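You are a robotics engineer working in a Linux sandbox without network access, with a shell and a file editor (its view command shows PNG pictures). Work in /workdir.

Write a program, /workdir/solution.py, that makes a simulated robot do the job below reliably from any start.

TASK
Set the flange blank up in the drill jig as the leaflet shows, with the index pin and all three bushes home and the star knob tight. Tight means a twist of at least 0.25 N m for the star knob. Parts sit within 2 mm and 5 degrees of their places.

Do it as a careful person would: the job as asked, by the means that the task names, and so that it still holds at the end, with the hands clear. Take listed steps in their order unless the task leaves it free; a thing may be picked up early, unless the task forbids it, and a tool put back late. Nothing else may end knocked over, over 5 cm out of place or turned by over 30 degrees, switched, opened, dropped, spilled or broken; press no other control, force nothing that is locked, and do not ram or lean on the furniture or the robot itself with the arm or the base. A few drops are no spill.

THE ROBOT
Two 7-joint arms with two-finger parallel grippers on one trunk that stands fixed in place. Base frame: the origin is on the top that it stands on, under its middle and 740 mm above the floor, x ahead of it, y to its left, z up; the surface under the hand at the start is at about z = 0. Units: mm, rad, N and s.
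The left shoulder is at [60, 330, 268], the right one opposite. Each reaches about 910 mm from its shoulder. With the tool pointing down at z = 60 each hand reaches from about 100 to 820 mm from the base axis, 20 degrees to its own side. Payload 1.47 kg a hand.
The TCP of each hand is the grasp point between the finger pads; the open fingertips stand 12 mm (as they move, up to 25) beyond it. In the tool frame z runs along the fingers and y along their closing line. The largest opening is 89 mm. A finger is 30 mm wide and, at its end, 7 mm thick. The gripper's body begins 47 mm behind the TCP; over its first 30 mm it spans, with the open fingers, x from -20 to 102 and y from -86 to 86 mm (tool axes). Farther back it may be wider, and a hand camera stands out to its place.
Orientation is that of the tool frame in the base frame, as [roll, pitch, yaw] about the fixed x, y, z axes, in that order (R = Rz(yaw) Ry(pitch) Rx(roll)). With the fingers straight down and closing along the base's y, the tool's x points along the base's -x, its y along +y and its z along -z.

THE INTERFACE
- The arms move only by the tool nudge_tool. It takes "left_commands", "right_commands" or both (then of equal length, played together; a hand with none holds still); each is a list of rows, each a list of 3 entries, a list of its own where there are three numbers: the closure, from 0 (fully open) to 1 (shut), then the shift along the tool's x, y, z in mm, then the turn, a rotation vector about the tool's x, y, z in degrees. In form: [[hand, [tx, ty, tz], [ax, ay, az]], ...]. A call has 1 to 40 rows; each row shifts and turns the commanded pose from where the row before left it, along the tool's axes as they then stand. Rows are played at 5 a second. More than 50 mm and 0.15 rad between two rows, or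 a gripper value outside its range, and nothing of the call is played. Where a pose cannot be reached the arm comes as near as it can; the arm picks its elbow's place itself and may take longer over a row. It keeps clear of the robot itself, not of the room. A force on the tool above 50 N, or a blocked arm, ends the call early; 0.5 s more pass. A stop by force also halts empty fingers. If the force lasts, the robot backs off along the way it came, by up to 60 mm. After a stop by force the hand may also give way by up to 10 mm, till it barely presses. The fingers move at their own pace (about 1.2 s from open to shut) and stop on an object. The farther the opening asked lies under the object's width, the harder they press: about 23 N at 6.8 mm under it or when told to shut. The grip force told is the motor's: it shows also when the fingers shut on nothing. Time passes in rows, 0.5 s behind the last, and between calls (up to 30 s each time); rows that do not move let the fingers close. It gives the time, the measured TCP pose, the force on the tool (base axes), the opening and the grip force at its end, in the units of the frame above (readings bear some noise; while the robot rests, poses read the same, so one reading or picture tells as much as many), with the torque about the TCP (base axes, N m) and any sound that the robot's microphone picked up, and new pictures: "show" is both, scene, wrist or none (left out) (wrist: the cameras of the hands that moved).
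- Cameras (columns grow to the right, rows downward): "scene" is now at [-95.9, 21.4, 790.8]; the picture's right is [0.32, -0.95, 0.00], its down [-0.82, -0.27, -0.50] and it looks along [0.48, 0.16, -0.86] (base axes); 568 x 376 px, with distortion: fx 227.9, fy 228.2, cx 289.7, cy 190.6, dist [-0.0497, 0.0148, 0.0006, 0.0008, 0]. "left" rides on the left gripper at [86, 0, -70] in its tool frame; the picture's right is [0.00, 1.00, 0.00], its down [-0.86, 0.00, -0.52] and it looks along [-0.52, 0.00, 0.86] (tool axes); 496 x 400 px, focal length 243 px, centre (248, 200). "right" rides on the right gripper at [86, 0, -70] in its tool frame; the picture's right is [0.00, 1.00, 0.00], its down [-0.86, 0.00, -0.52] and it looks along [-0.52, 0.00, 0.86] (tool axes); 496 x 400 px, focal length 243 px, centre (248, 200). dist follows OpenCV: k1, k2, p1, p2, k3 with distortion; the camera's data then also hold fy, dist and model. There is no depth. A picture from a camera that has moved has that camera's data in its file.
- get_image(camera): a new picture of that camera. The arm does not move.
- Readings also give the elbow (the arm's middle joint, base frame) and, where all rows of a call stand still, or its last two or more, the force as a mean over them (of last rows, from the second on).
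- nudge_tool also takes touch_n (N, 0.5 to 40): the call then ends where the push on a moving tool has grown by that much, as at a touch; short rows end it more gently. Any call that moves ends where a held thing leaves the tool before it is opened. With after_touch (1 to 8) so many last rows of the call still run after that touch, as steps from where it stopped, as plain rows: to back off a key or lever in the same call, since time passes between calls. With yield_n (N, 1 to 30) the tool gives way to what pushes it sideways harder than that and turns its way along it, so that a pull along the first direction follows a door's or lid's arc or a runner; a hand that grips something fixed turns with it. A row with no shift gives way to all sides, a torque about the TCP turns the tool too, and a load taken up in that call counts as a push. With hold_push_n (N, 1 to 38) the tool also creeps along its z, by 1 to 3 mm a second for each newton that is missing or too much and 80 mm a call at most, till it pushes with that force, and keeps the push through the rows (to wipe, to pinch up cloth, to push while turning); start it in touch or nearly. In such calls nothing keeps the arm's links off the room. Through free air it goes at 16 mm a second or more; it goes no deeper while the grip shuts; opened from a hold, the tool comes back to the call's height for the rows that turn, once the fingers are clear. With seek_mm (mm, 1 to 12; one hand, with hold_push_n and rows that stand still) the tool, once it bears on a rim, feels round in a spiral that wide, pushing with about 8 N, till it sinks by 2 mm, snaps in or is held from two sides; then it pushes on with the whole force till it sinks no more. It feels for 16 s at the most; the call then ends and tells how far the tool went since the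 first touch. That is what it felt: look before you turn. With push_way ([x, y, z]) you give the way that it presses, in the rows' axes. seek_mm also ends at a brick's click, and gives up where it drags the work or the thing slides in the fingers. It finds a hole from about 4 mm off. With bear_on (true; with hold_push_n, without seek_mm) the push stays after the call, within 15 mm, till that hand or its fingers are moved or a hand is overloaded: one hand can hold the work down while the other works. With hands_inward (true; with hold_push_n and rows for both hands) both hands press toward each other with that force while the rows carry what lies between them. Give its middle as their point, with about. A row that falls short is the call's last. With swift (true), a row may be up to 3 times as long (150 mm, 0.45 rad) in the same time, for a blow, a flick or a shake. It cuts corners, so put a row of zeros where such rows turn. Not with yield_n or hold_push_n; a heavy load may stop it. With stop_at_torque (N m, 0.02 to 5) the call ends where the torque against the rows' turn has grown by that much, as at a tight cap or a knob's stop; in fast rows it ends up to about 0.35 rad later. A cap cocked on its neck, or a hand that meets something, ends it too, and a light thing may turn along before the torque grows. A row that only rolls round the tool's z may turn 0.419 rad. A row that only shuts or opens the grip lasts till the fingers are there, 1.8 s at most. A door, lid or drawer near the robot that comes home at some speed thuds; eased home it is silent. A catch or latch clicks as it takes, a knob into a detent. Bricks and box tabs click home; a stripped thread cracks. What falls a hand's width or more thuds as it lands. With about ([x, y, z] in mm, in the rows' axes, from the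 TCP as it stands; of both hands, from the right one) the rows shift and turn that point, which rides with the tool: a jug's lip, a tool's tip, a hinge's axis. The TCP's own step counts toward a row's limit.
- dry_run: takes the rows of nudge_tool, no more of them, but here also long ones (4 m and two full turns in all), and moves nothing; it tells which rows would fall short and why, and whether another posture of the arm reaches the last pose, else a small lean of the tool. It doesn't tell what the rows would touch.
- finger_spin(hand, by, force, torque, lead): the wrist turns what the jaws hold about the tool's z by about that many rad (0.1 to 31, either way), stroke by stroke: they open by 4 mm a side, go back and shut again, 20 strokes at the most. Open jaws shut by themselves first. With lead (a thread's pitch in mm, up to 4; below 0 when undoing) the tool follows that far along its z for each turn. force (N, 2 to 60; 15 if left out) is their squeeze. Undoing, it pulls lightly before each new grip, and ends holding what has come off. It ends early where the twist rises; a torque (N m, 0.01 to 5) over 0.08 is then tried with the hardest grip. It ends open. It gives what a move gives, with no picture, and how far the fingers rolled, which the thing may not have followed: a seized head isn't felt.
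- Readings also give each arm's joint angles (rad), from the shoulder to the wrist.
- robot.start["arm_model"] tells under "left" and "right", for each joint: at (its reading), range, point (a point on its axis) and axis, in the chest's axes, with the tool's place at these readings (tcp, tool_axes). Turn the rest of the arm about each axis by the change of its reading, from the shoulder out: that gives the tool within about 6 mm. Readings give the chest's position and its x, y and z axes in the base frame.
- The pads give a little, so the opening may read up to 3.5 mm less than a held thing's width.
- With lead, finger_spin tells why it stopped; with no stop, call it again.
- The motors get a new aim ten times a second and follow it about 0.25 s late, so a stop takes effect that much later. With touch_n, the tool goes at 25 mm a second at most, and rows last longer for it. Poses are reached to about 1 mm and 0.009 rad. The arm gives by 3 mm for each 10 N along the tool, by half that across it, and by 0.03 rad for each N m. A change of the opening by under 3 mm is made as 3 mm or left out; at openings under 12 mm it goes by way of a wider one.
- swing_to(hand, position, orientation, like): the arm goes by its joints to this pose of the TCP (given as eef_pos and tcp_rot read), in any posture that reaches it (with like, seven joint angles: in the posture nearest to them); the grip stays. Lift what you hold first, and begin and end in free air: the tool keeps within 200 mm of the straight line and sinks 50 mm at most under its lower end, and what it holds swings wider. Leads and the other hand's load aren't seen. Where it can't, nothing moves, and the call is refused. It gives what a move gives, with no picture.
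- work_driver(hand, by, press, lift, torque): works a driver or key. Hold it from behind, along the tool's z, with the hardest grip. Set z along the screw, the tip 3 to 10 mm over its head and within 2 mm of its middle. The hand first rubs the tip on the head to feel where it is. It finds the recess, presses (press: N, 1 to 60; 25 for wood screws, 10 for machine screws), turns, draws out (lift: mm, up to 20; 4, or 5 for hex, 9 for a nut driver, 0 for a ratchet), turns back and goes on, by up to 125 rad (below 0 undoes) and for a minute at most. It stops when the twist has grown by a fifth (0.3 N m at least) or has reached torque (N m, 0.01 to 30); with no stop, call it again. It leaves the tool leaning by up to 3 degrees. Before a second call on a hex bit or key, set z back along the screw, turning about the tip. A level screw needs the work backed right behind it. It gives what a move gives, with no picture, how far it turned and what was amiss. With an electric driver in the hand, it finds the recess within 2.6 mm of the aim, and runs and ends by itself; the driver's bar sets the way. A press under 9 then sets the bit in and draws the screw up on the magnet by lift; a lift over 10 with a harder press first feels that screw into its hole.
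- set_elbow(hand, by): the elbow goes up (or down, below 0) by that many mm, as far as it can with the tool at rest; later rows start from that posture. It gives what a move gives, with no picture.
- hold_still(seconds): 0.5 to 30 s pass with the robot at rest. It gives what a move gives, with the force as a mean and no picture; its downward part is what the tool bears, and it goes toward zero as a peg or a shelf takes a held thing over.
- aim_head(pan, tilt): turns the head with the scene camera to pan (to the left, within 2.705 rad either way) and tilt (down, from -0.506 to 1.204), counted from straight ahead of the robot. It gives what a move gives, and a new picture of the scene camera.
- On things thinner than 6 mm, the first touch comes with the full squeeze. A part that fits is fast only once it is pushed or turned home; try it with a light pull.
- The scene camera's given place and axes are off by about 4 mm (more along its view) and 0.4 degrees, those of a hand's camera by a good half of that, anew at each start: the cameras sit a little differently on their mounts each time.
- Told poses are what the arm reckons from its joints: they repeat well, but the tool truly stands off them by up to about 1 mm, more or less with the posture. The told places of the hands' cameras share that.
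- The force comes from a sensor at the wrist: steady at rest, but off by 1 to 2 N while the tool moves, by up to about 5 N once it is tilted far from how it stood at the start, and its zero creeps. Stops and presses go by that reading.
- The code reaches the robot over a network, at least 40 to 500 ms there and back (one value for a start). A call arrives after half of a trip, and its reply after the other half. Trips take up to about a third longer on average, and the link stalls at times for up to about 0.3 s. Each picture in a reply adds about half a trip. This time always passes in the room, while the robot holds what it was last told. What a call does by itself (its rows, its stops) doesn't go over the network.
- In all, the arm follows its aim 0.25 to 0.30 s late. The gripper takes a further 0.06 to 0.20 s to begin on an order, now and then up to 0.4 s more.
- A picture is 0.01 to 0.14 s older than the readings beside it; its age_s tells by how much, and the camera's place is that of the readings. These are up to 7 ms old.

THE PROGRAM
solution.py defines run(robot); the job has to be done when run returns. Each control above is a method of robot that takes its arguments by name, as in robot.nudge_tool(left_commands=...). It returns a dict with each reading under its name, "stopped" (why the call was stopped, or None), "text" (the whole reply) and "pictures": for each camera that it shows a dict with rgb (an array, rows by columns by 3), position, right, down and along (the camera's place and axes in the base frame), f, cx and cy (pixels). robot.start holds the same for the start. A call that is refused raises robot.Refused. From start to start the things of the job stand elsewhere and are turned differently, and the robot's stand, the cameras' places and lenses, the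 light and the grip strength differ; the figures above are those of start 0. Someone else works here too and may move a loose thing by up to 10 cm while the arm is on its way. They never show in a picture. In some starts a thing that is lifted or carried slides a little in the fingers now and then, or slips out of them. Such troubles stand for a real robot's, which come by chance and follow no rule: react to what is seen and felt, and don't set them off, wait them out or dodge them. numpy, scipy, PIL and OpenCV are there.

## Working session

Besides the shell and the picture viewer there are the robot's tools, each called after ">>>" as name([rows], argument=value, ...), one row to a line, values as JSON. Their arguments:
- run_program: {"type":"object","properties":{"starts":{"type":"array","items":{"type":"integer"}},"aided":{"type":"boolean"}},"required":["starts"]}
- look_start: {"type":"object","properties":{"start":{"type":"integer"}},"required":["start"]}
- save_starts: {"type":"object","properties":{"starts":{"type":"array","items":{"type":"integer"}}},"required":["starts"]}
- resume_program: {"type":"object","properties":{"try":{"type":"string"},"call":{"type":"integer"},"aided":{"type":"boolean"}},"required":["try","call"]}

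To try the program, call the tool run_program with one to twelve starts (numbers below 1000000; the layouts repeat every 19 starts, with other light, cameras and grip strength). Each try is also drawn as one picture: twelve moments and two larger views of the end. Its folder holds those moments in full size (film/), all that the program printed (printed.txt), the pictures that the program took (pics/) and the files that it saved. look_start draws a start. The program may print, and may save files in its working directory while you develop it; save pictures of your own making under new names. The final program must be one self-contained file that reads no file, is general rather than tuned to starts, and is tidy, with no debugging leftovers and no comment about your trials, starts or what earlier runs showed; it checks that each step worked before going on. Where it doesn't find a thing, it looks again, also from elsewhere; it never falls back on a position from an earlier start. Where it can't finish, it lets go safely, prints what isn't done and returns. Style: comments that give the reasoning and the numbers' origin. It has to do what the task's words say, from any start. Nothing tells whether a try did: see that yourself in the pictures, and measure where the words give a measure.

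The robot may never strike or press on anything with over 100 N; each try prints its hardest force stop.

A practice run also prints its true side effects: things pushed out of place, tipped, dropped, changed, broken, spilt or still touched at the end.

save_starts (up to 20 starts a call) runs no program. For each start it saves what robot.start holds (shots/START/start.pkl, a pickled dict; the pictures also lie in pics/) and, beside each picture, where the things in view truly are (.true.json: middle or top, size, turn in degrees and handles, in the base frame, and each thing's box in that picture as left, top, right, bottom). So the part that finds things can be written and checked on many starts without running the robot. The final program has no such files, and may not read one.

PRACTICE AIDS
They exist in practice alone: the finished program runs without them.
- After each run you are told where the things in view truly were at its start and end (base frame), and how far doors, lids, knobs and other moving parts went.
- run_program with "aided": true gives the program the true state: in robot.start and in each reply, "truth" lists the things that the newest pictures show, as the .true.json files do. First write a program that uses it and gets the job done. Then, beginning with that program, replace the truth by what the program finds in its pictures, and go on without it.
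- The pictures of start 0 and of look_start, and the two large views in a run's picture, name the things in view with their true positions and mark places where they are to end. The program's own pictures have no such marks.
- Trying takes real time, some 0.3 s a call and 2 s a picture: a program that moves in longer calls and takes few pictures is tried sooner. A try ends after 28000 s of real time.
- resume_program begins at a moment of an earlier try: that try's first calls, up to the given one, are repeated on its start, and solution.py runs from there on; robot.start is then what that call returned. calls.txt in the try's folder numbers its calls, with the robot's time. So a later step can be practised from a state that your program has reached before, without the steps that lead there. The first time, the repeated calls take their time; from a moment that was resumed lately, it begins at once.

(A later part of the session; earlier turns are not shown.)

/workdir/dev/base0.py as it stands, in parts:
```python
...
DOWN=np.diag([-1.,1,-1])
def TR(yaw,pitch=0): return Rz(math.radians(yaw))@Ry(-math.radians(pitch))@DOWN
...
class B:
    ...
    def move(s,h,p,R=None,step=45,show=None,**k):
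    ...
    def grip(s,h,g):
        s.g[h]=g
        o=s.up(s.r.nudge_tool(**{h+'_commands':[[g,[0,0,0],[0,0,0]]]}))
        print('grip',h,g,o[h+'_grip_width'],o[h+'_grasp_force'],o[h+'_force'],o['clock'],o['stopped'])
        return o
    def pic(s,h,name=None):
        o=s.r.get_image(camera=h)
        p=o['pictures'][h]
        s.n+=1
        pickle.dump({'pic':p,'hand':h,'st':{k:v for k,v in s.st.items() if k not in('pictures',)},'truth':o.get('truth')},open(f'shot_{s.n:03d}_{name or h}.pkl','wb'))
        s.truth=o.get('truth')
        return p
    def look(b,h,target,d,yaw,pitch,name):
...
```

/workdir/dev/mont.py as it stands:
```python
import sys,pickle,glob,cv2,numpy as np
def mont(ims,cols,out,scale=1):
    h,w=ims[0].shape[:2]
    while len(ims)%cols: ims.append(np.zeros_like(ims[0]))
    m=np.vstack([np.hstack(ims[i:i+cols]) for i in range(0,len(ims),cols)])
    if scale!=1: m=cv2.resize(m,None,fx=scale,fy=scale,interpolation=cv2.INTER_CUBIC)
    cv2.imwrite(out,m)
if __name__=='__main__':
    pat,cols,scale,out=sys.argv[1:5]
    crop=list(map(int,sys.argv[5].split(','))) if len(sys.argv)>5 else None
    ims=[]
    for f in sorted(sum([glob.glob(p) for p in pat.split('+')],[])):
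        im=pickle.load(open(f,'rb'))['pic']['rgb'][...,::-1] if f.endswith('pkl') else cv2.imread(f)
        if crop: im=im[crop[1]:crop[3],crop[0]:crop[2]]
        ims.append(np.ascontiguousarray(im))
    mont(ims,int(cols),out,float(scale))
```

```bash
cd /workdir; cat runs/009_start12/printed.txt | sed -e "s/'right_joint angles[^]]*\], //; s/'right_elbow[^]]*\], //" | cut -c1-700; cat runs/009_start12/calls.txt | tail -22
```

```text
{'stopped': None, 'clock': 219.3, 'right_eef_pos': [390.2, 50.8, 116.6], 'right_tcp_rot': [-3.136, -0.002, -3.142], 'right_force': [-2.7, 1.0, 4.0], 'right_mean force': [-2.43, 1.1, 3.36], 'right_ft_torque': [-0.06, -0.01, 0.0], 'right_grip_width': 42.8, 'right_grasp_force': 26.9, "right joints allow a turn about the tool's z of": [4.887, -1.396]}
{'stopped': None, 'clock': 221.8, 'right_eef_pos': [389.9, 50.7, 115.6], 'right_tcp_rot': [-3.133, 0.002, 0.002], 'right_force': [-2.7, 2.3, 2.0], 'right_ft_torque': [0.23, -0.13, 0.04], 'right_grip_width': 42.8, 'right_grasp_force': 27.1, "right joints allow a turn about the tool's z of": [1.745, -4.712]}
[{'name': 'star knob', 'centre': [390.0, 50.0, 93.0], 'size': [44.0, 40.0, 28.0], 'yaw': 16.0, 'tilt': 0, 'foot_top_z': [79.0, 107.0]}]
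{'stopped': None, 'clock': 288.5, 'right_eef_pos': [390.2, 50.5, 111.9], 'right_tcp_rot': [-3.14, 0.0, -1.401], 'right_force': [-0.3, -0.1, -0.6], 'right_mean force': [-0.19, -0.08, -0.78], 'right_ft_torque': [0.01, -0.04, 0.0], 'right_grip_width': 63.1, 'right_grasp_force': 0.1, 'fingers rolled': 17.104, 'strokes': 6}
[{'name': 'star knob', 'centre': [390.0, 50.0, 89.0], 'size': [44.0, 40.0, 28.0], 'yaw': 115.0, 'tilt': 0, 'foot_top_z': [75.0, 103.0]}]
{'stopped': None, 'clock': 352.7, 'right_eef_pos': [389.8, 51.2, 108.1], 'right_tcp_rot': [-3.141, 0.014, -1.401], 'right_force': [-0.5, -0.1, -0.4], 'right_mean force': [-0.41, 0.11, -0.88], 'right_ft_torque': [0.01, -0.07, 0.0], 'right_grip_width': 62.9, 'right_grasp_force': 0.1, 'fingers rolled': 15.708, 'strokes': 6}
[{'name': 'star knob', 'centre': [390.0, 50.0, 85.0], 'size': [44.0, 40.0, 28.0], 'yaw': -66.0, 'tilt': 0, 'foot_top_z': [71.0, 99.0]}]
{'stopped': 'the twist at the wrist rose to the torque asked for', 'clock': 378.9, 'right_eef_pos': [390.1, 50.7, 107.3], 'right_tcp_rot': [-3.138, -0.007, 0.869], 'right_force': [-0.8, 0.0, -0.6], 'right_mean force': [-0.93, -0.05, -0.56], 'right_ft_torque': [0.0, -0.13, 0.01], 'right_grip_width': 62.9, 'right_grasp_force': 0.0, 'fingers rolled': 1.885, 'strokes': 3}
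[{'name': 'star knob', 'centre': [390.0, 50.0, 85.0], 'size': [44.0, 40.0, 28.0], 'yaw': 174.0, 'tilt': 0, 'foot_top_z': [71.0, 99.0]}]
{'stopped': 'the twist at the wrist rose to the torque asked for', 'clock': 391.8, 'right_eef_pos': [390.2, 50.9, 107.1], 'right_tcp_rot': [-3.141, -0.009, 0.876], 'right_force': [-0.9, 0.3, -0.4], 'right_mean force': [-0.86, 0.05, -0.48], 'right_ft_torque': [-0.04, -0.13, 0.0], 'right_grip_width': 59.2, 'right_grasp_force': 0.0, 'fingers rolled': 0.0, 'strokes': 2}
[{'name': 'star knob', 'centre': [390.0, 50.0, 85.0], 'size': [44.0, 40.0, 28.0], 'yaw': 171.0, 'tilt': 0, 'foot_top_z': [71.0, 99.0]}]
grip right 1 39.2 27.9 [-0.8, -2.5, 1.0] 393.6 None
{'stopped': 'stopped in row 4 (right hand): the torque grew by the amount asked; the commanded pose is now the measured one', 'clock': 394.9, 'right_eef_pos': [390.2, 50.9, 107.1], 'right_tcp_rot': [3.14, -0.009, 0.871], 'right_force': [-0.8, -2.4, 1.1], 'right_ft_torque': [0.4, 0.2, -0.11], 'right_grip_width': 39.2, 'right_grasp_force': 28.0, "right joints allow a turn about the tool's z of": [2.618, -3.84], 'stopped in row 4 (right hand)': 'the torque grew by the amount asked; the commanded pose is now the measured one'}
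[{'name': 'star knob', 'centre': [390.0, 50.0, 85.0], 'size': [44.0, 40.0, 28.0], 'yaw': 171.0, 'tilt': 0, 'foot_top_z': [71.0, 99.0]}]
{'stopped': 'stopped in row 3 (right hand): the torque grew by the amount asked; the commanded pose is now the measured one', 'clock': 396.4, 'right_eef_pos': [390.2, 50.9, 107.1], 'right_tcp_rot': [3.14, -0.009, 0.873], 'right_force': [-1.2, 1.1, -0.3], 'right_ft_torque': [-0.5, -0.28, -0.15], 'right_grip_width': 39.2, 'right_grasp_force': 28.1, "right joints allow a turn about the tool's z of": [2.618, -3.84], 'stopped in row 3 (right hand)': 'the torque grew by the amount asked; the commanded pose is now the measured one'}
[{'name': 'star knob', 'centre': [390.0, 50.0, 85.0], 'size': [44.0, 40.0, 28.0], 'yaw': 171.0, 'tilt': 0, 'foot_top_z': [71.0, 99.0]}]
{'stopped': 'stopped in row 3 (right hand): the torque grew by the amount asked; the commanded pose is now the measured one', 'clock': 397.8, 'right_eef_pos': [390.1, 50.9, 107.1], 'right_tcp_rot': [3.138, -0.01, 0.873], 'right_force': [-1.5, 1.3, -0.5], 'right_ft_torque': [-0.48, -0.37, -0.11], 'right_grip_width': 39.2, 'right_grasp_force': 27.9, "right joints allow a turn about the tool's z of": [2.618, -3.84], 'stopped in row 3 (right hand)': 'the torque grew by the amount asked; the commanded pose is now the measured one'}
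[{'name': 'star knob', 'centre': [390.0, 50.0, 85.0], 'size': [44.0, 40.0, 28.0], 'yaw': 171.0, 'tilt': 0, 'foot_top_z': [71.0, 99.0]}]
{'stopped': 'stopped in row 4 (right hand): the torque grew by the amount asked; the commanded pose is now the measured one', 'clock': 399.4, 'right_eef_pos': [390.1, 50.9, 107.0], 'right_tcp_rot': [3.138, -0.01, 0.864], 'right_force': [-0.9, -2.1, 0.4], 'right_ft_torque': [0.54, 0.15, 0.09], 'right_grip_width': 39.2, 'right_grasp_force': 28.6, "right joints allow a turn about the tool's z of": [2.618, -3.84], 'stopped in row 4 (right hand)': 'the torque grew by the amount asked; the commanded pose is now the measured one'}
[{'name': 'star knob', 'centre': [390.0, 50.0, 85.0], 'size': [44.0, 40.0, 28.0], 'yaw': 170.0, 'tilt': 0, 'foot_top_z': [71.0, 99.0]}]
grip right 0.2 70.8 0.1 [-0.9, 0.2, -0.6] 401.2 None
move right [390  50 200] err [-0.5 -0.1  0.1] [ 0.0015 -0.0013  0.003 ] None [-1.0, 0.3, -0.6] 70.8 t 402.5
135 219.3 s nudge_tool
136 221.8 s nudge_tool
137 222.0 s get_image
138 288.5 s finger_spin
139 288.7 s get_image
140 352.7 s finger_spin
141 352.8 s get_image
142 378.9 s finger_spin
143 379.0 s get_image
144 391.8 s finger_spin
145 392.0 s get_image
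146 393.6 s nudge_tool
147 394.9 s nudge_tool
148 395.0 s get_image
149 396.4 s nudge_tool
150 396.6 s get_image
151 397.8 s nudge_tool
152 398.0 s get_image
153 399.4 s nudge_tool
154 399.6 s get_image
155 401.2 s nudge_tool
156 402.5 s nudge_tool
```

```bash
cd /workdir; cat dev/base0.py > solution.py; cat >> solution.py <<'EOF'
def tip(w): return 12+math.sqrt(55**2-(w/2-9)**2)-42.04
def run(robot):
    b=B(robot); b.truth=robot.start['truth']; T0=robot.start['truth']
    def get(n,T=None): return [t for t in (T or b.truth) if t['name']==n]
    odd=[t for t in get('drill bush') if t['tilt']][0]
    h='right'
    b.move('left',[300,600,300],DOWN)
    c=odd['centre']
    for y,pi,d in [(0,0,150),(0,-15,150),(-40,0,150),(40,0,150),(0,15,150),(0,0,220)]:
        b.look(h,c,d,y,pi,'odd')
    b.move(h,[350,-100,200],DOWN)
    if odd['tilt']==180:
        # outline of the right gripper, seen by the left camera
        b.move('left',[400,330,230],TR(0)); b.move('left',[400,330,230],TR(-45,0))
        b.move('left',[330,260,200],TR(-60,45))
        for yaw,g in [(-60,0),(-60,0.55),(30,0),(-150,0)]:
            b.g[h]=g; b.move(h,[420,-10,130],TR(-60)); b.move(h,[420,-10,130],TR(yaw)); b.pic('left','gripper')
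        return
    spot=np.array([300.,-120])
    for name,w,zt,zdrop,pitch in [('index pin',18,28,35,-50),('star knob',42,12,30,-60)]:
        b.pic(h,'find'); t=get(name,T0)[0]; xy=t['centre'][:2]
        b.g[h]=1-(w+22)/89
        b.move(h,[*xy,150],DOWN); b.move(h,[*xy,zt+tip(w)],step=15); b.grip(h,1); b.move(h,[*xy,130],step=20)
        b.move(h,[*spot,130],step=20); b.move(h,[*spot,zdrop+tip(w)*.5],TR(0,pitch),step=20); b.grip(h,0.1)
        b.move(h,[*spot,150],TR(0,0)); b.grip(h,0); b.pic(h,'find'); t=get(name)[0]; print(t)
        for y,pi,d in [(0,0,150),(0,-31,150),(-60,0,150),(40,0,150),(-120,0,150),(0,0,220)]:
            b.look(h,t['centre'],d,y,pi,name.split()[1])
        b.move(h,[*spot,150],DOWN)
        spot=np.array([290.,-230])
EOF
```

```text
(no output)
```

>>> run_program(starts=[0,17], aided=true)

```text
start 0: the program ran to its end; ended at 91 s after 64 calls; force stops 0; side effects: none; picture: runs/010_start0/film.png
truly, at the start (base frame, mm): flange blank middle [253.0, 158.0, 15.0], turned -47.0 degrees; jig plate middle [443.0, 390.0, 13.0], turned -25.0 degrees; drill bush middle [584.0, -144.0, 12.0], turned 88.0 degrees; drill bush middle [495.0, -13.0, 10.0], turned 91.0 degrees; drill bush middle [200.0, -3.0, 12.0], turned -114.0 degrees; index pin middle [498.0, 77.0, 22.0], turned 100.0 degrees; clamp washer middle [480.0, 189.0, 5.0], turned 124.0 degrees; star knob middle [250.0, -93.0, 14.0], turned 124.0 degrees; bush block middle [441.0, -77.0, 11.0], turned -88.0 degrees; flange jig leaflet middle [668.0, 189.0, 133.0], turned -87.0 degrees
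truly, at the end (base frame, mm): flange blank middle [253.0, 158.0, 15.0], turned -47.0 degrees; jig plate middle [443.0, 390.0, 13.0], turned -25.0 degrees; drill bush middle [584.0, -144.0, 12.0], turned 88.0 degrees; drill bush middle [495.0, -13.0, 10.0], turned 91.0 degrees; drill bush middle [200.0, -3.0, 12.0], turned -114.0 degrees; index pin middle [276.0, -115.0, 9.0], turned 91.0 degrees; clamp washer middle [480.0, 189.0, 5.0], turned 124.0 degrees; star knob middle [228.0, -218.0, 20.0], turned 66.0 degrees; bush block middle [441.0, -77.0, 11.0], turned -88.0 degrees
0016] None [-0.4, -0.4, 0.5] 88.8 t 38.1
move right [ 312.3 -122.    54.7] err [ 0.7 -0.8 -0.9] [ 0.0014 -0.004   0.0028] None [0.3, 0.2, -0.8] 88.8 t 39.7
move right [ 279.2 -129.3   67.4] err [ 0.9 -0.6 -1.5] [ 0.0023  0.002  -0.0034] None [-0.2, -0.5, 0.5] 88.8 t 42.3
move right [ 281.5 -116.6   67.4] err [ 0.6 -0.7 -1.1] [-0.0001  0.0026 -0.0035] None [0.1, -0.4, 0.1] 88.8 t 45.6
move right [ 270.8 -129.3   67.4] err [ 0.5 -0.5 -1.1] [-0.0002 -0.0004 -0.0022] None [-0.1, -0.7, 0.4] 88.8 t 50.4
move right [ 247.3 -122.   127.3] err [ 0.8 -0.5 -0.4] [-0.0016  0.002   0.0016] None [0.2, -0.5, 0.1] 88.8 t 54.2
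move right [ 300. -120.  150.] err [ 1.2 -0.9 -0.6] [ 0.0016 -0.002  -0.0016] None [0.1, -0.4, 0.6] 88.8 t 55.6
move right [250. -93. 150.] err [ 1.  -0.1 -1.2] [ 0.0004 -0.003   0.0006] None [-0.2, -0.6, 0.6] 64.0 t 56.8
move right [250.  -93.   35.6] err [ 1.  -0.9 -1.1] [ 0.0004 -0.002  -0.0016] None [0.0, -0.7, 0.2] 64.0 t 59.1
grip right 1 39.2 23.1 [-0.4, -1.4, 3.1] 60.6 None
move right [250. -93. 130.] err [ 1.1 -1.  -0.7] [ 0.0016 -0.002  -0.0016] None [-0.3, -0.5, -0.4] 39.2 t 62.2
move right [ 290. -230.  130.] err [ 0.8 -1.  -1. ] [ 0.0016 -0.002  -0.0016] None [0.1, -0.8, -0.5] 39.2 t 64.4
move right [ 290.  -230.    41.8] err [ 1.2  0.  -0.7] [ 0.0043 -0.0002 -0.0038] None [0.9, 0.4, -2.6] 39.2 t 66.7
grip right 0.1 80.0 0.1 [1.0, 0.2, -2.0] 68.1 None
move right [ 290. -230.  150.] err [ 0.9 -0.5 -1.4] [ 0.0016 -0.005   0.0004] None [-0.5, -0.5, 0.0] 80.0 t 70.4
grip right 0 88.8 0.0 [-0.4, -0.8, 0.0] 71.6 None
{'name': 'star knob', 'centre': [228.0, -218.0, 20.0], 'size': [44.0, 40.0, 28.0], 'yaw': 66.0, 'tilt': 90, 'foot_top_z': [-9.0, 49.0]}
move right [ 236.4 -218.    78.4] err [ 0.7 -0.5 -0.8] [-0.0016 -0.005   0.0006] None [-0.5, -0.5, 0.6] 88.8 t 73.0
move right [ 265.3 -218.    65.7] err [ 1.1 -0.4 -0.8] [-0.0031 -0.0001  0.0014] None [0.1, -0.2, -1.1] 88.8 t 74.5
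move right [ 232.2 -225.3   78.4] err [ 0.8 -0.3 -0.8] [ 0.0002 -0.0004 -0.0034] None [0.0, -0.7, 0.1] 88.8 t 77.1
move right [ 234.5 -212.6   78.4] err [ 0.8 -0.3 -1. ] [ 0.0016 -0.0013 -0.0015] None [-0.1, -0.7, 0.3] 88.8 t 80.5
move right [ 223.8 -225.3   78.4] err [ 0.9  0.1 -1. ] [-0.0002 -0.0004 -0.0012] None [0.0, -0.4, 0.4] 88.8 t 85.2
move right [ 200.3 -218.   138.3] err [ 0.7  0.  -0.6] [ 0.0016 -0.003  -0.0036] None [-0.1, -0.8, -0.1] 88.8 t 89.0
move right [ 290. -230.  150.] err [ 0.6 -0.5 -0.2] [ 0.0016 -0.002  -0.0056] None [-0.5, -0.8, 0.0] 88.8 t 91.2

start 17: the program ran to its end; ended at 45 s after 31 calls; force stops 0; side effects: none; picture: runs/010_start17/film.png
truly, at the start (base frame, mm): flange blank middle [542.0, 573.0, 15.0], turned 64.0 degrees; jig plate middle [353.0, 391.0, 13.0], turned 100.0 degrees; drill bush middle [517.0, 150.0, 12.0], turned -91.0 degrees; drill bush middle [284.0, -116.0, 12.0], turned -174.0 degrees; drill bush middle [560.0, -267.0, 12.0], turned -53.0 degrees; index pin middle [348.0, 30.0, 22.0], turned -42.0 degrees; clamp washer middle [218.0, 32.0, 5.0], turned 18.0 degrees; star knob middle [564.0, -164.0, 14.0], turned -92.0 degrees; flange jig leaflet middle [653.0, 253.0, 133.0], turned -82.0 degrees; bush block middle [460.0, -70.0, 11.0], turned -90.0 degrees
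truly, at the end (base frame, mm): flange blank middle [542.0, 573.0, 15.0], turned 64.0 degrees; jig plate middle [353.0, 391.0, 13.0], turned 100.0 degrees; drill bush middle [517.0, 150.0, 12.0], turned -91.0 degrees; drill bush middle [284.0, -116.0, 12.0], turned -174.0 degrees; drill bush middle [560.0, -267.0, 12.0], turned -53.0 degrees; index pin middle [348.0, 30.0, 22.0], turned -42.0 degrees; clamp washer middle [218.0, 32.0, 5.0], turned 18.0 degrees; star knob middle [564.0, -164.0, 14.0], turned -92.0 degrees; bush block middle [460.0, -70.0, 11.0], turned -90.0 degrees; flange jig leaflet middle [653.0, 253.0, 133.0], turned -82.0 degrees; sealed tin middle [700.0, -330.0, 35.0], turned -102.0 degrees
move left [300 600 300] err [ 0.7 -0.8  0.1] [-0.0004  0.     -0.0016] None [0.3, 0.0, 0.2] 88.8 t 2.8
move right [462.4 -18.4 377.6] err [ 0.  -0.1 -0.1] [0. 0. 0.] None [-0.2, 0.0, -0.1] 88.8 t 3.6
move right [525.4 150.  150. ] err [0.8 0.1 1. ] [-0.0004  0.     -0.0006] None [-0.4, 0.3, -0.1] 88.8 t 6.3
move right [525.4 150.   70.4] err [-0.6  0.4  0.6] [-0.0004  0.     -0.0006] None [-0.3, 0.2, 0.0] 88.8 t 8.1
move right [540.3 150.   66.2] err [-1.8  0.4  0.5] [ 0.0016 -0.0258  0.0012] None [-0.4, 0.4, -0.3] 88.8 t 9.3
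move right [523.5 144.6  70.4] err [ 0.  -0.8 -0.8] [-0.0005  0.0004  0.0005] None [0.0, -0.1, -0.1] 88.8 t 12.0
move right [523.5 155.4  70.4] err [ 0.  -0.  -0.5] [0.0005 0.0004 0.0025] None [-0.3, 0.3, -0.3] 88.8 t 14.8
move right [510.  150.   70.6] err [-0.3 -0.8 -1. ] [-0.0015  0.0018 -0.    ] None [-0.6, 0.2, 0.0] 88.8 t 16.8
move right [489.3 150.  130.3] err [ 0.2  0.  -0.9] [-0.0016  0.     -0.0016] None [-0.1, 0.5, 0.7] 88.8 t 18.0
move right [ 350 -100  200] err [0.4 0.5 0.6] [-0.0036  0.002  -0.0016] None [0.0, 0.0, 0.0] 88.8 t 20.8
move left [400 330 230] err [ 0.1  0.4 -0.1] [-0.0004 -0.001  -0.0036] None [0.0, 0.2, -0.1] 88.8 t 23.6
move left [400 330 230] err [-0.1 -0.5  0.1] [-0.0003 -0.0025 -0.0002] None [0.2, 0.1, -0.1] 88.8 t 26.1
move left [330 260 200] err [30.6 29.6 13.9] [0.2757 0.2059 0.1133] None [0.4, 0.5, -0.2] 88.8 t 27.5
move right [420 -10 130] err [-0.3 -0.2  0.4] [ 0.0017  0.0051 -0.0004] None [-0.3, 0.3, 0.2] 88.8 t 30.5
move right [420 -10 130] err [-0.3 -0.3  0.4] [ 0.0017  0.0051 -0.0004] None [-0.5, 0.4, -0.1] 88.8 t 31.3
move right [420 -10 130] err [-0.3 -0.2  0.4] [ 0.0017  0.0051 -0.0004] None [-0.4, 0.4, 0.0] 39.9 t 32.9
move right [420 -10 130] err [-0.3 -0.2  0.4] [ 0.0017  0.0051 -0.0004] None [-0.3, 0.4, 0.0] 39.9 t 33.7
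move right [420 -10 130] err [-0.3 -0.2  0.4] [ 0.0017  0.0051 -0.0004] None [-0.4, 0.4, 0.0] 88.8 t 35.5
move right [420 -10 130] err [-0.5 -0.2  0.7] [-0.0014 -0.0008  0.005 ] None [-0.6, 0.2, 0.1] 88.8 t 38.5
move right [420 -10 130] err [-0.3 -0.3  0.5] [ 0.0009  0.0024 -0.0034] None [-0.4, 0.0, 0.0] 88.8 t 41.5
move right [420 -10 130] err [-1.1 -0.7  0.5] [-0.0006  0.0019 -0.0016] None [0.0, 0.4, -0.4] 88.8 t 44.5
```

```bash
cd /workdir; ls runs; grep -h "^{" runs/01[01]*/printed.txt; python3 dev/mont.py 'runs/010_start0/shot*odd.pkl+runs/011_start17/shot*odd.pkl+runs/010_start0/shot*pin.pkl+runs/010_start0/shot*knob.pkl' 6 3.2 pics/a.png 198,150,298,250; python3 dev/mont.py 'runs/011_start17/shot*gripper.pkl' 2 1.8 pics/b.png
```

```text
002_start1
003_start1
004_start1
005_start1
007_start13
008_start12
009_start12
010_start0
010_start17
{'name': 'index pin', 'centre': [275.0, -122.0, 9.0], 'size': [18.0, 18.0, 44.0], 'yaw': 91.0, 'tilt': 90, 'foot_top_z': [-1.0, 19.0]}
{'name': 'star knob', 'centre': [228.0, -218.0, 20.0], 'size': [44.0, 40.0, 28.0], 'yaw': 66.0, 'tilt': 90, 'foot_top_z': [-9.0, 49.0]}Traceback (most recent call last):
  File "/workdir/dev/mont.py", line 16, in <module>
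    mont(ims,int(cols),out,float(scale))
    ~~~~^^^^^^^^^^^^^^^^^^^^^^^^^^^^^^^^
  File "/workdir/dev/mont.py", line 3, in mont
    h,w=ims[0].shape[:2]
        ~~~^^^
IndexError: list index out of range
```

```bash
cd /workdir && ls && ls dev runs && cat dev/base0.py && cat dev/mont.py && python3 dev/mont.py 'runs/010_start0/shot*odd.pkl+runs/010_start17/shot*odd.pkl+runs/010_start0/shot*pin.pkl+runs/010_start0/shot*knob.pkl' 6 3.2 pics/a.png 198,150,298,250 && python3 dev/mont.py 'runs/010_start17/shot*gripper.pkl' 2 1.8 pics/b.png
```

```text
dev
pics
runs
shots
solution.py
start0
dev:
M1.pkl
M13.pkl
base0.py
g1.py
g2.py
g3.py
geo.py
lay.py
mont.py
start13_left.pkl
start13_right.pkl
start1_left.pkl
start1_right.pkl
tri.py

runs:
002_start1
003_start1
004_start1
005_start1
007_start13
008_start12
009_start12
010_start0
010_start17
import numpy as np, cv2, math, pickle
from scipy.spatial.transform import Rotation as Rot
def rpy2R(r): return Rot.from_euler('xyz', r).as_matrix()
def R2rpy(R): return Rot.from_matrix(R).as_euler('xyz')
def Rz(a): return Rot.from_rotvec([0,0,a]).as_matrix()
def Ry(a): return Rot.from_rotvec([0,a,0]).as_matrix()
def Rx(a): return Rot.from_rotvec([a,0,0]).as_matrix()
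DOWN=np.diag([-1.,1,-1])
def TR(yaw,pitch=0): return Rz(math.radians(yaw))@Ry(-math.radians(pitch))@DOWN
Z3=[0,0,0]
class B:
    def __init__(s,robot):
        s.r=robot; s.st=dict(robot.start); s.n=0
        s.g={h:(0. if s.st[h+'_grasp_force']<5 and s.st[h+'_grip_width']>85 else 1. if s.st[h+'_grasp_force']>5 else 1-s.st[h+'_grip_width']/89) for h in('left','right')}
        s.cmd={h:s.pose(h) for h in('left','right')}
    def up(s,o):
        s.st.update(o); return o
    def pose(s,h): return np.array(s.st[h+'_eef_pos'],float), rpy2R(s.st[h+'_tcp_rot'])
    def rows(s,h,p,R,step=45,ast=0.14,g=None):
        p0,R0=s.cmd[h]
        p=np.array(p,float)
        rv=Rot.from_matrix(R0.T@R).as_rotvec()
        n=max(1,math.ceil(np.linalg.norm(p-p0)/step),math.ceil(np.linalg.norm(rv)/ast))
        out=[];Rc=R0
        for i in range(n):
            out.append([s.g[h] if g is None else g,(Rc.T@(p-p0)/n).tolist(),np.degrees(rv/n).tolist()])
            Rc=Rc@Rot.from_rotvec(rv/n).as_matrix()
        return out
    def move(s,h,p,R=None,step=45,show=None,**k):
        if R is None: R=s.cmd[h][1]
        rows=s.rows(h,p,R,step)
        if show: k['show']=show
        o=s.up(s.r.nudge_tool(**{h+'_commands':rows},**k))
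        q,Q=s.pose(h)
        e=Rot.from_matrix(Q@R.T).as_rotvec()
        print('move',h,np.round(p,1),'err',np.round(q-p,1),np.round(e,4),o['stopped'],o[h+'_force'],o[h+'_grip_width'],'t',o['clock'])
        if o['stopped'] or np.linalg.norm(q-p)>2 or np.linalg.norm(e)>0.02: s.cmd[h]=(q,Q)
        else: s.cmd[h]=(np.array(p,float),R)
        return o
    def grip(s,h,g):
        s.g[h]=g
        o=s.up(s.r.nudge_tool(**{h+'_commands':[[g,[0,0,0],[0,0,0]]]}))
        print('grip',h,g,o[h+'_grip_width'],o[h+'_grasp_force'],o[h+'_force'],o['clock'],o['stopped'])
        return o
    def pic(s,h,name=None):
        o=s.r.get_image(camera=h)
        p=o['pictures'][h]
        s.n+=1
        pickle.dump({'pic':p,'hand':h,'st':{k:v for k,v in s.st.items() if k not in('pictures',)},'truth':o.get('truth')},open(f'shot_{s.n:03d}_{name or h}.pkl','wb'))
        s.truth=o.get('truth')
        return p
    def look(b,h,target,d,yaw,pitch,name):
        R=TR(yaw,pitch)
        along=R@np.array([-0.517,0,0.856])
        cam=np.array(target,float)-along*d
        p=cam-R@np.array([86,0,-70.])
        q,Q=b.cmd[h]
        if np.linalg.norm((q-p)[:2])>70:
            b.move(h,[q[0],q[1],max(q[2],150)],Q)
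            b.move(h,[p[0],p[1],max(p[2],150)],R)
        b.move(h,p,R)
        b.pic(h,name)
import sys,pickle,glob,cv2,numpy as np
def mont(ims,cols,out,scale=1):
    h,w=ims[0].shape[:2]
    while len(ims)%cols: ims.append(np.zeros_like(ims[0]))
    m=np.vstack([np.hstack(ims[i:i+cols]) for i in range(0,len(ims),cols)])
    if scale!=1: m=cv2.resize(m,None,fx=scale,fy=scale,interpolation=cv2.INTER_CUBIC)
    cv2.imwrite(out,m)
if __name__=='__main__':
    pat,cols,scale,out=sys.argv[1:5]
    crop=list(map(int,sys.argv[5].split(','))) if len(sys.argv)>5 else None
    ims=[]
    for f in sorted(sum([glob.glob(p) for p in pat.split('+')],[])):
        im=pickle.load(open(f,'rb'))['pic']['rgb'][...,::-1] if f.endswith('pkl') else cv2.imread(f)
        if crop: im=im[crop[1]:crop[3],crop[0]:crop[2]]
        ims.append(np.ascontiguousarray(im))
    mont(ims,int(cols),out,float(scale))
```

```bash
cd /workdir && cat dev/geo.py && cat dev/lay.py && cat dev/g3.py
```

```text
import pickle,glob,numpy as np,cv2,math
from scipy.spatial.transform import Rotation as Rot
from scipy.optimize import least_squares
from scipy.ndimage import map_coordinates
class V:
    def __init__(s,f):
        d=pickle.load(open(f,'rb')); p=d['pic']; s.hand=d.get('hand','left' if any(k in f for k in('jig','plate','blank')) else 'right'); s.f=p['f']; s.name=f
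        s.rgb=p['rgb']; s.im=cv2.GaussianBlur(p['rgb'].astype(np.float32),(0,0),0.6)
        s.pos=np.array(p['position']); s.R=Rot.from_matrix(np.array([p['right'],p['down'],p['along']]).T).as_matrix()
        s.dark=np.zeros((400,496),np.uint8)
        cv2.fillPoly(s.dark,[np.array([[122,236],[148,236],[165,285],[125,400],[0,400],[0,360]]),np.array([[374,236],[348,236],[331,285],[371,400],[496,400],[496,360]]),np.array([[0,380],[496,380],[496,400],[0,400]])],1)
    def cam(s,m): return s.pos+s.R@m[:3], s.R@Rot.from_rotvec(m[3:]/100).as_matrix()
    def proj(s,P,m):
        o,R=s.cam(m); Q=(P-o)@R
        return Q[:,:2]/Q[:,2:]*s.f+[247.5,199.5]
def circ(x,y,z,r,n=60,a0=0,a1=2*np.pi):
    a=np.linspace(a0,a1,n,endpoint=False); c,sn=np.cos(a),np.sin(a)
    return np.c_[x+r*c,y+r*sn,np.full(n,z)],np.c_[-sn,c,0*c]
def line(A,B,n=20):
    A=np.array(A,float);B=np.array(B,float);t=np.linspace(0,1,n)[:,None]
    return A+(B-A)*t,np.tile((B-A)/np.linalg.norm(B-A),(n,1))
def hidden(P,o,cyls):
    h=np.zeros(len(P),bool)
    for (x,y,r,z0,z1) in cyls:
        for z in np.linspace(z0,z1,12):
            t=(z-P[:,2])/(o[2]-P[:,2]); Q=P+(o-P)*t[:,None]
            h|=(z>P[:,2]+0.6)&(np.hypot(Q[:,0]-x,Q[:,1]-y)<r+1)
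    return h
def fit(views,model,p0,free,mount,fit_mount=False,ranges=(6,4,2.5,2,1.5),out=None,zoom=None):
    p=dict(p0); mount={k:v.copy() for k,v in mount.items()}; hands=sorted({v.hand for v in views})
    for rg in ranges:
        obs=[]
        for v in views:
            m=mount[v.hand]; o,_=v.cam(m); curves,cyls=model(p,o); ob=[]
            for ci,(nm,(P,T),w) in enumerate(curves):
                uv=v.proj(P,m); t=v.proj(P+T*.1,m)-uv; t/=np.linalg.norm(t,axis=1)[:,None]; n=np.c_[t[:,1],-t[:,0]]
                out3=np.cross(T,[0,0,1.]); sg=np.sign(((v.proj(P+out3*.1,m)-uv)*n).sum(1)); sg[sg==0]=1; n*=sg[:,None]
                ok=(uv[:,0]>8)&(uv[:,0]<488)&(uv[:,1]>8)&(uv[:,1]<392)&~hidden(P,o,cyls)
                ok&=v.dark[np.clip(uv[:,1].astype(int),0,399),np.clip(uv[:,0].astype(int),0,495)]==0
                if len(w)>3: ok&=w[3](P,T,o)
                ss=np.arange(-rg-.5,rg+.51,.25); S=uv[:,None]+n[:,None]*ss[None,:,None]
                prof=np.stack([map_coordinates(v.im[...,c],[S[...,1],S[...,0]],order=3,mode='nearest',prefilter=False) for c in range(3)],-1)
                d=prof[:,:-4]-prof[:,4:]; ss=ss[2:-2]
                g=d@np.array(w[:3],float) if any(w[:3]) else np.linalg.norm(d,axis=2)/1.7
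                k=g.argmax(1); ok&=(k>0)&(k<len(ss)-1); k=np.clip(k,1,len(ss)-2); i=np.arange(len(k))
                a,b,c=g[i,k-1],g[i,k],g[i,k+1]; ok&=b>4
                off=ss[k]+.25*.5*(a-c)/np.minimum(a-2*b+c,-1e-6)
                ob.append((ok,(uv+n*off[:,None])[ok],n[ok]))
            obs.append(ob)
        def unpack(x):
            q=dict(p); q.update(zip(free,x)); mm=dict(mount)
            if fit_mount:
                for i,h in enumerate(hands): mm[h]=x[len(free)+6*i:len(free)+6*i+6]
            return q,mm
        def res(x,det=False):
            q,mm=unpack(x); r=[]; D={}
            for v,ob in zip(views,obs):
                curves,_=model(q,v.cam(mm[v.hand])[0])
                for (nm,(P,T),w),(ok,e,n) in zip(curves,ob):
                    rr=((v.proj(P[ok],mm[v.hand])-e)*n).sum(1); r.append(rr); D.setdefault(nm,[]).append(rr)
            if det: return D
            if fit_mount:
                for h in hands: r+= [mm[h]/np.array([2,2,2,.4,.4,.4])*.1]*30
            return np.concatenate(r)
        x0=np.array([p[k] for k in free]+(sum([list(mount[h]) for h in hands],[]) if fit_mount else []),float)
        sol=least_squares(res,x0,loss='cauchy',f_scale=max(.4,rg/5),max_nfev=12); D=res(sol.x,True)
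        p,mount=unpack(sol.x)
    print({k:round(float(p[k]),2) for k in free}); 
    if fit_mount: print({h:mount[h].round(2) for h in hands})
    print({k:(len(np.concatenate(v)),round(float(np.median(np.abs(np.concatenate(v)))),2)) for k,v in D.items() if len(np.concatenate(v))})
    if out:
        ims=[]
        for v in views:
            m=mount[v.hand]; x0,y0,x1,y1,k=zoom; im=cv2.resize(v.rgb[y0:y1,x0:x1,::-1],None,fx=k,fy=k,interpolation=cv2.INTER_CUBIC)
            im=(255*(im/255.)**.7).astype(np.uint8)
            for nm,(P,T),w in model(p,v.cam(m)[0])[0]:
                for u in v.proj(P,m): cv2.circle(im,(int((u[0]+.5-x0)*k),int((u[1]+.5-y0)*k)),1,(255,0,255),-1)
            ims.append(im)
        from mont import mont; mont(ims,3 if len(ims)<10 else 4,out)
    return p,mount
L=(1/3,1/3,1/3); Dk=(-1/3,-1/3,-1/3); ANY=(0,0,0)
far=lambda P,T,o: ((np.cross(T,[0,0,1.])*(o-P)).sum(1)<0)
near=lambda P,T,o: ((np.cross(T,[0,0,1.])*(o-P)).sum(1)>0)
def place(curves,x,y,a):
    R=Rot.from_rotvec([0,0,a/100]).as_matrix()
    return [(nm,(P@R.T+[x,y,0],T@R.T),w) for nm,(P,T),w in curves]
import json,pickle,sys
for s in map(int,sys.argv[1:]):
    th={}
    for c in ['scene','left','right']:
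        for t in json.load(open(f'shots/{s}/pics/000_{c}.true.json'))['things']:
            k=(t['name'],tuple(t['centre']))
            if k not in th: th[k]=[t,'']
            th[k][1]+=c[0]
    d=pickle.load(open(f'shots/{s}/start.pkl','rb'))
    print('---',s,s%19,d['left_eef_pos'],d['right_eef_pos'],d.get('head pan, tilt'),d['pictures']['scene']['position'], d['pictures']['left']['f'])
    print('  '+'; '.join(f"{t['name'].split()[-1]} {int(t['centre'][0])},{int(t['centre'][1])},{int(t['centre'][2])}"+(f" y{int(t['yaw'])}" if t['tilt'] or t['name'] in('jig plate','bush block','flange jig leaflet') else '')+(f" TILT{t['tilt']}" if t['tilt'] else '') for k,(t,c) in sorted(th.items())))
from geo import *
M=pickle.load(open('M13.pkl','rb')); M['left']=np.array([1.41,1.08,1.0,-.23,-.27,-.07]); M['right']=np.array([1.03,.76,1.28,.25,-.54,.06])
BL=(-.5,-.5,1)
def plate(p,o):
    al=math.acos((p['R']-p['rt'])/p['d']); z=p['z']
    c=[('out',circ(0,0,z,p['R'],60,al,2*np.pi-al),(-.6,-.3,.9,far)),('tail',circ(p['d'],0,z,p['rt'],12,-al,al),(-.6,-.3,.9,far)),
       ('ih',circ(p['d'],0,z,p['ri'],20),(0,-.4,-.6))]
    for a in (60,180,300): c.append(('bh',circ(p['rb']*math.cos(math.radians(a)),p['rb']*math.sin(math.radians(a)),z,p['rh'],24),(0,-.4,-.6)))
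    c+=[('ci',circ(0,0,p['zc'],p['ci'],40),(0,-.4,-.6)),('co',circ(0,0,p['zc'],p['co'],40),(0,.4,.6,near))]
    return place(c,p['x'],p['y'],p['a']),[(p['x'],p['y'],23,12.7,p['zc']-1)]
vs=[V(f) for f in sorted(glob.glob('../runs/007_start13/shot*plate.pkl'))]
a=math.radians(117)
p0=dict(x=457-16.5*math.cos(a),y=280-16.5*math.sin(a),a=a*100,R=54,rt=13,d=74,z=12,ri=5.5,rb=38,rh=7.3,zc=26,ci=17.5,co=23)
p,_=fit(vs,plate,p0,list(p0),M,out='../pics/a.png',zoom=(110,70,386,300,2))
def blank(p,o):
    c=[('out',circ(0,0,p['z'],p['R']),L),('bore',circ(0,0,p['zh'],p['ri'],40),Dk),('hub',circ(0,0,p['zh'],p['ro'],40),ANY+(near,))]
    return place(c,p['x'],p['y'],0),[(p['x'],p['y'],18,p['z']+1,p['zh']-1)]
vs=[V(f) for f in sorted(glob.glob('../runs/007_start13/shot*blank.pkl'))]
p0=dict(x=256,y=339,z=10,R=50,zh=30,ri=12,ro=17)
p,_=fit(vs,blank,p0,list(p0),M,out='../pics/b.png',zoom=(150,90,346,270,3))
def bush(p,o):
    c=[('out',circ(0,0,p['z'],p['R']),L),('bore',circ(0,0,p['z'],p['ri'],40),Dk),('low',circ(0,0,11,10,20),(0,0,0,lambda P,T,o:np.zeros(len(P),bool))),('low',circ(0,0,0,7,20),(0,0,0,lambda P,T,o:np.zeros(len(P),bool)))]
    return place(c,p['x'],p['y'],0),[]
vs=[V(f) for f in sorted(glob.glob('../runs/007_start13/shot*bush.pkl'))]
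p0=dict(x=350,y=-231,z=23,R=10,ri=5)
p,_=fit(vs,bush,p0,list(p0),M,out='../pics/c.png',zoom=(208,160,288,240,7))
```

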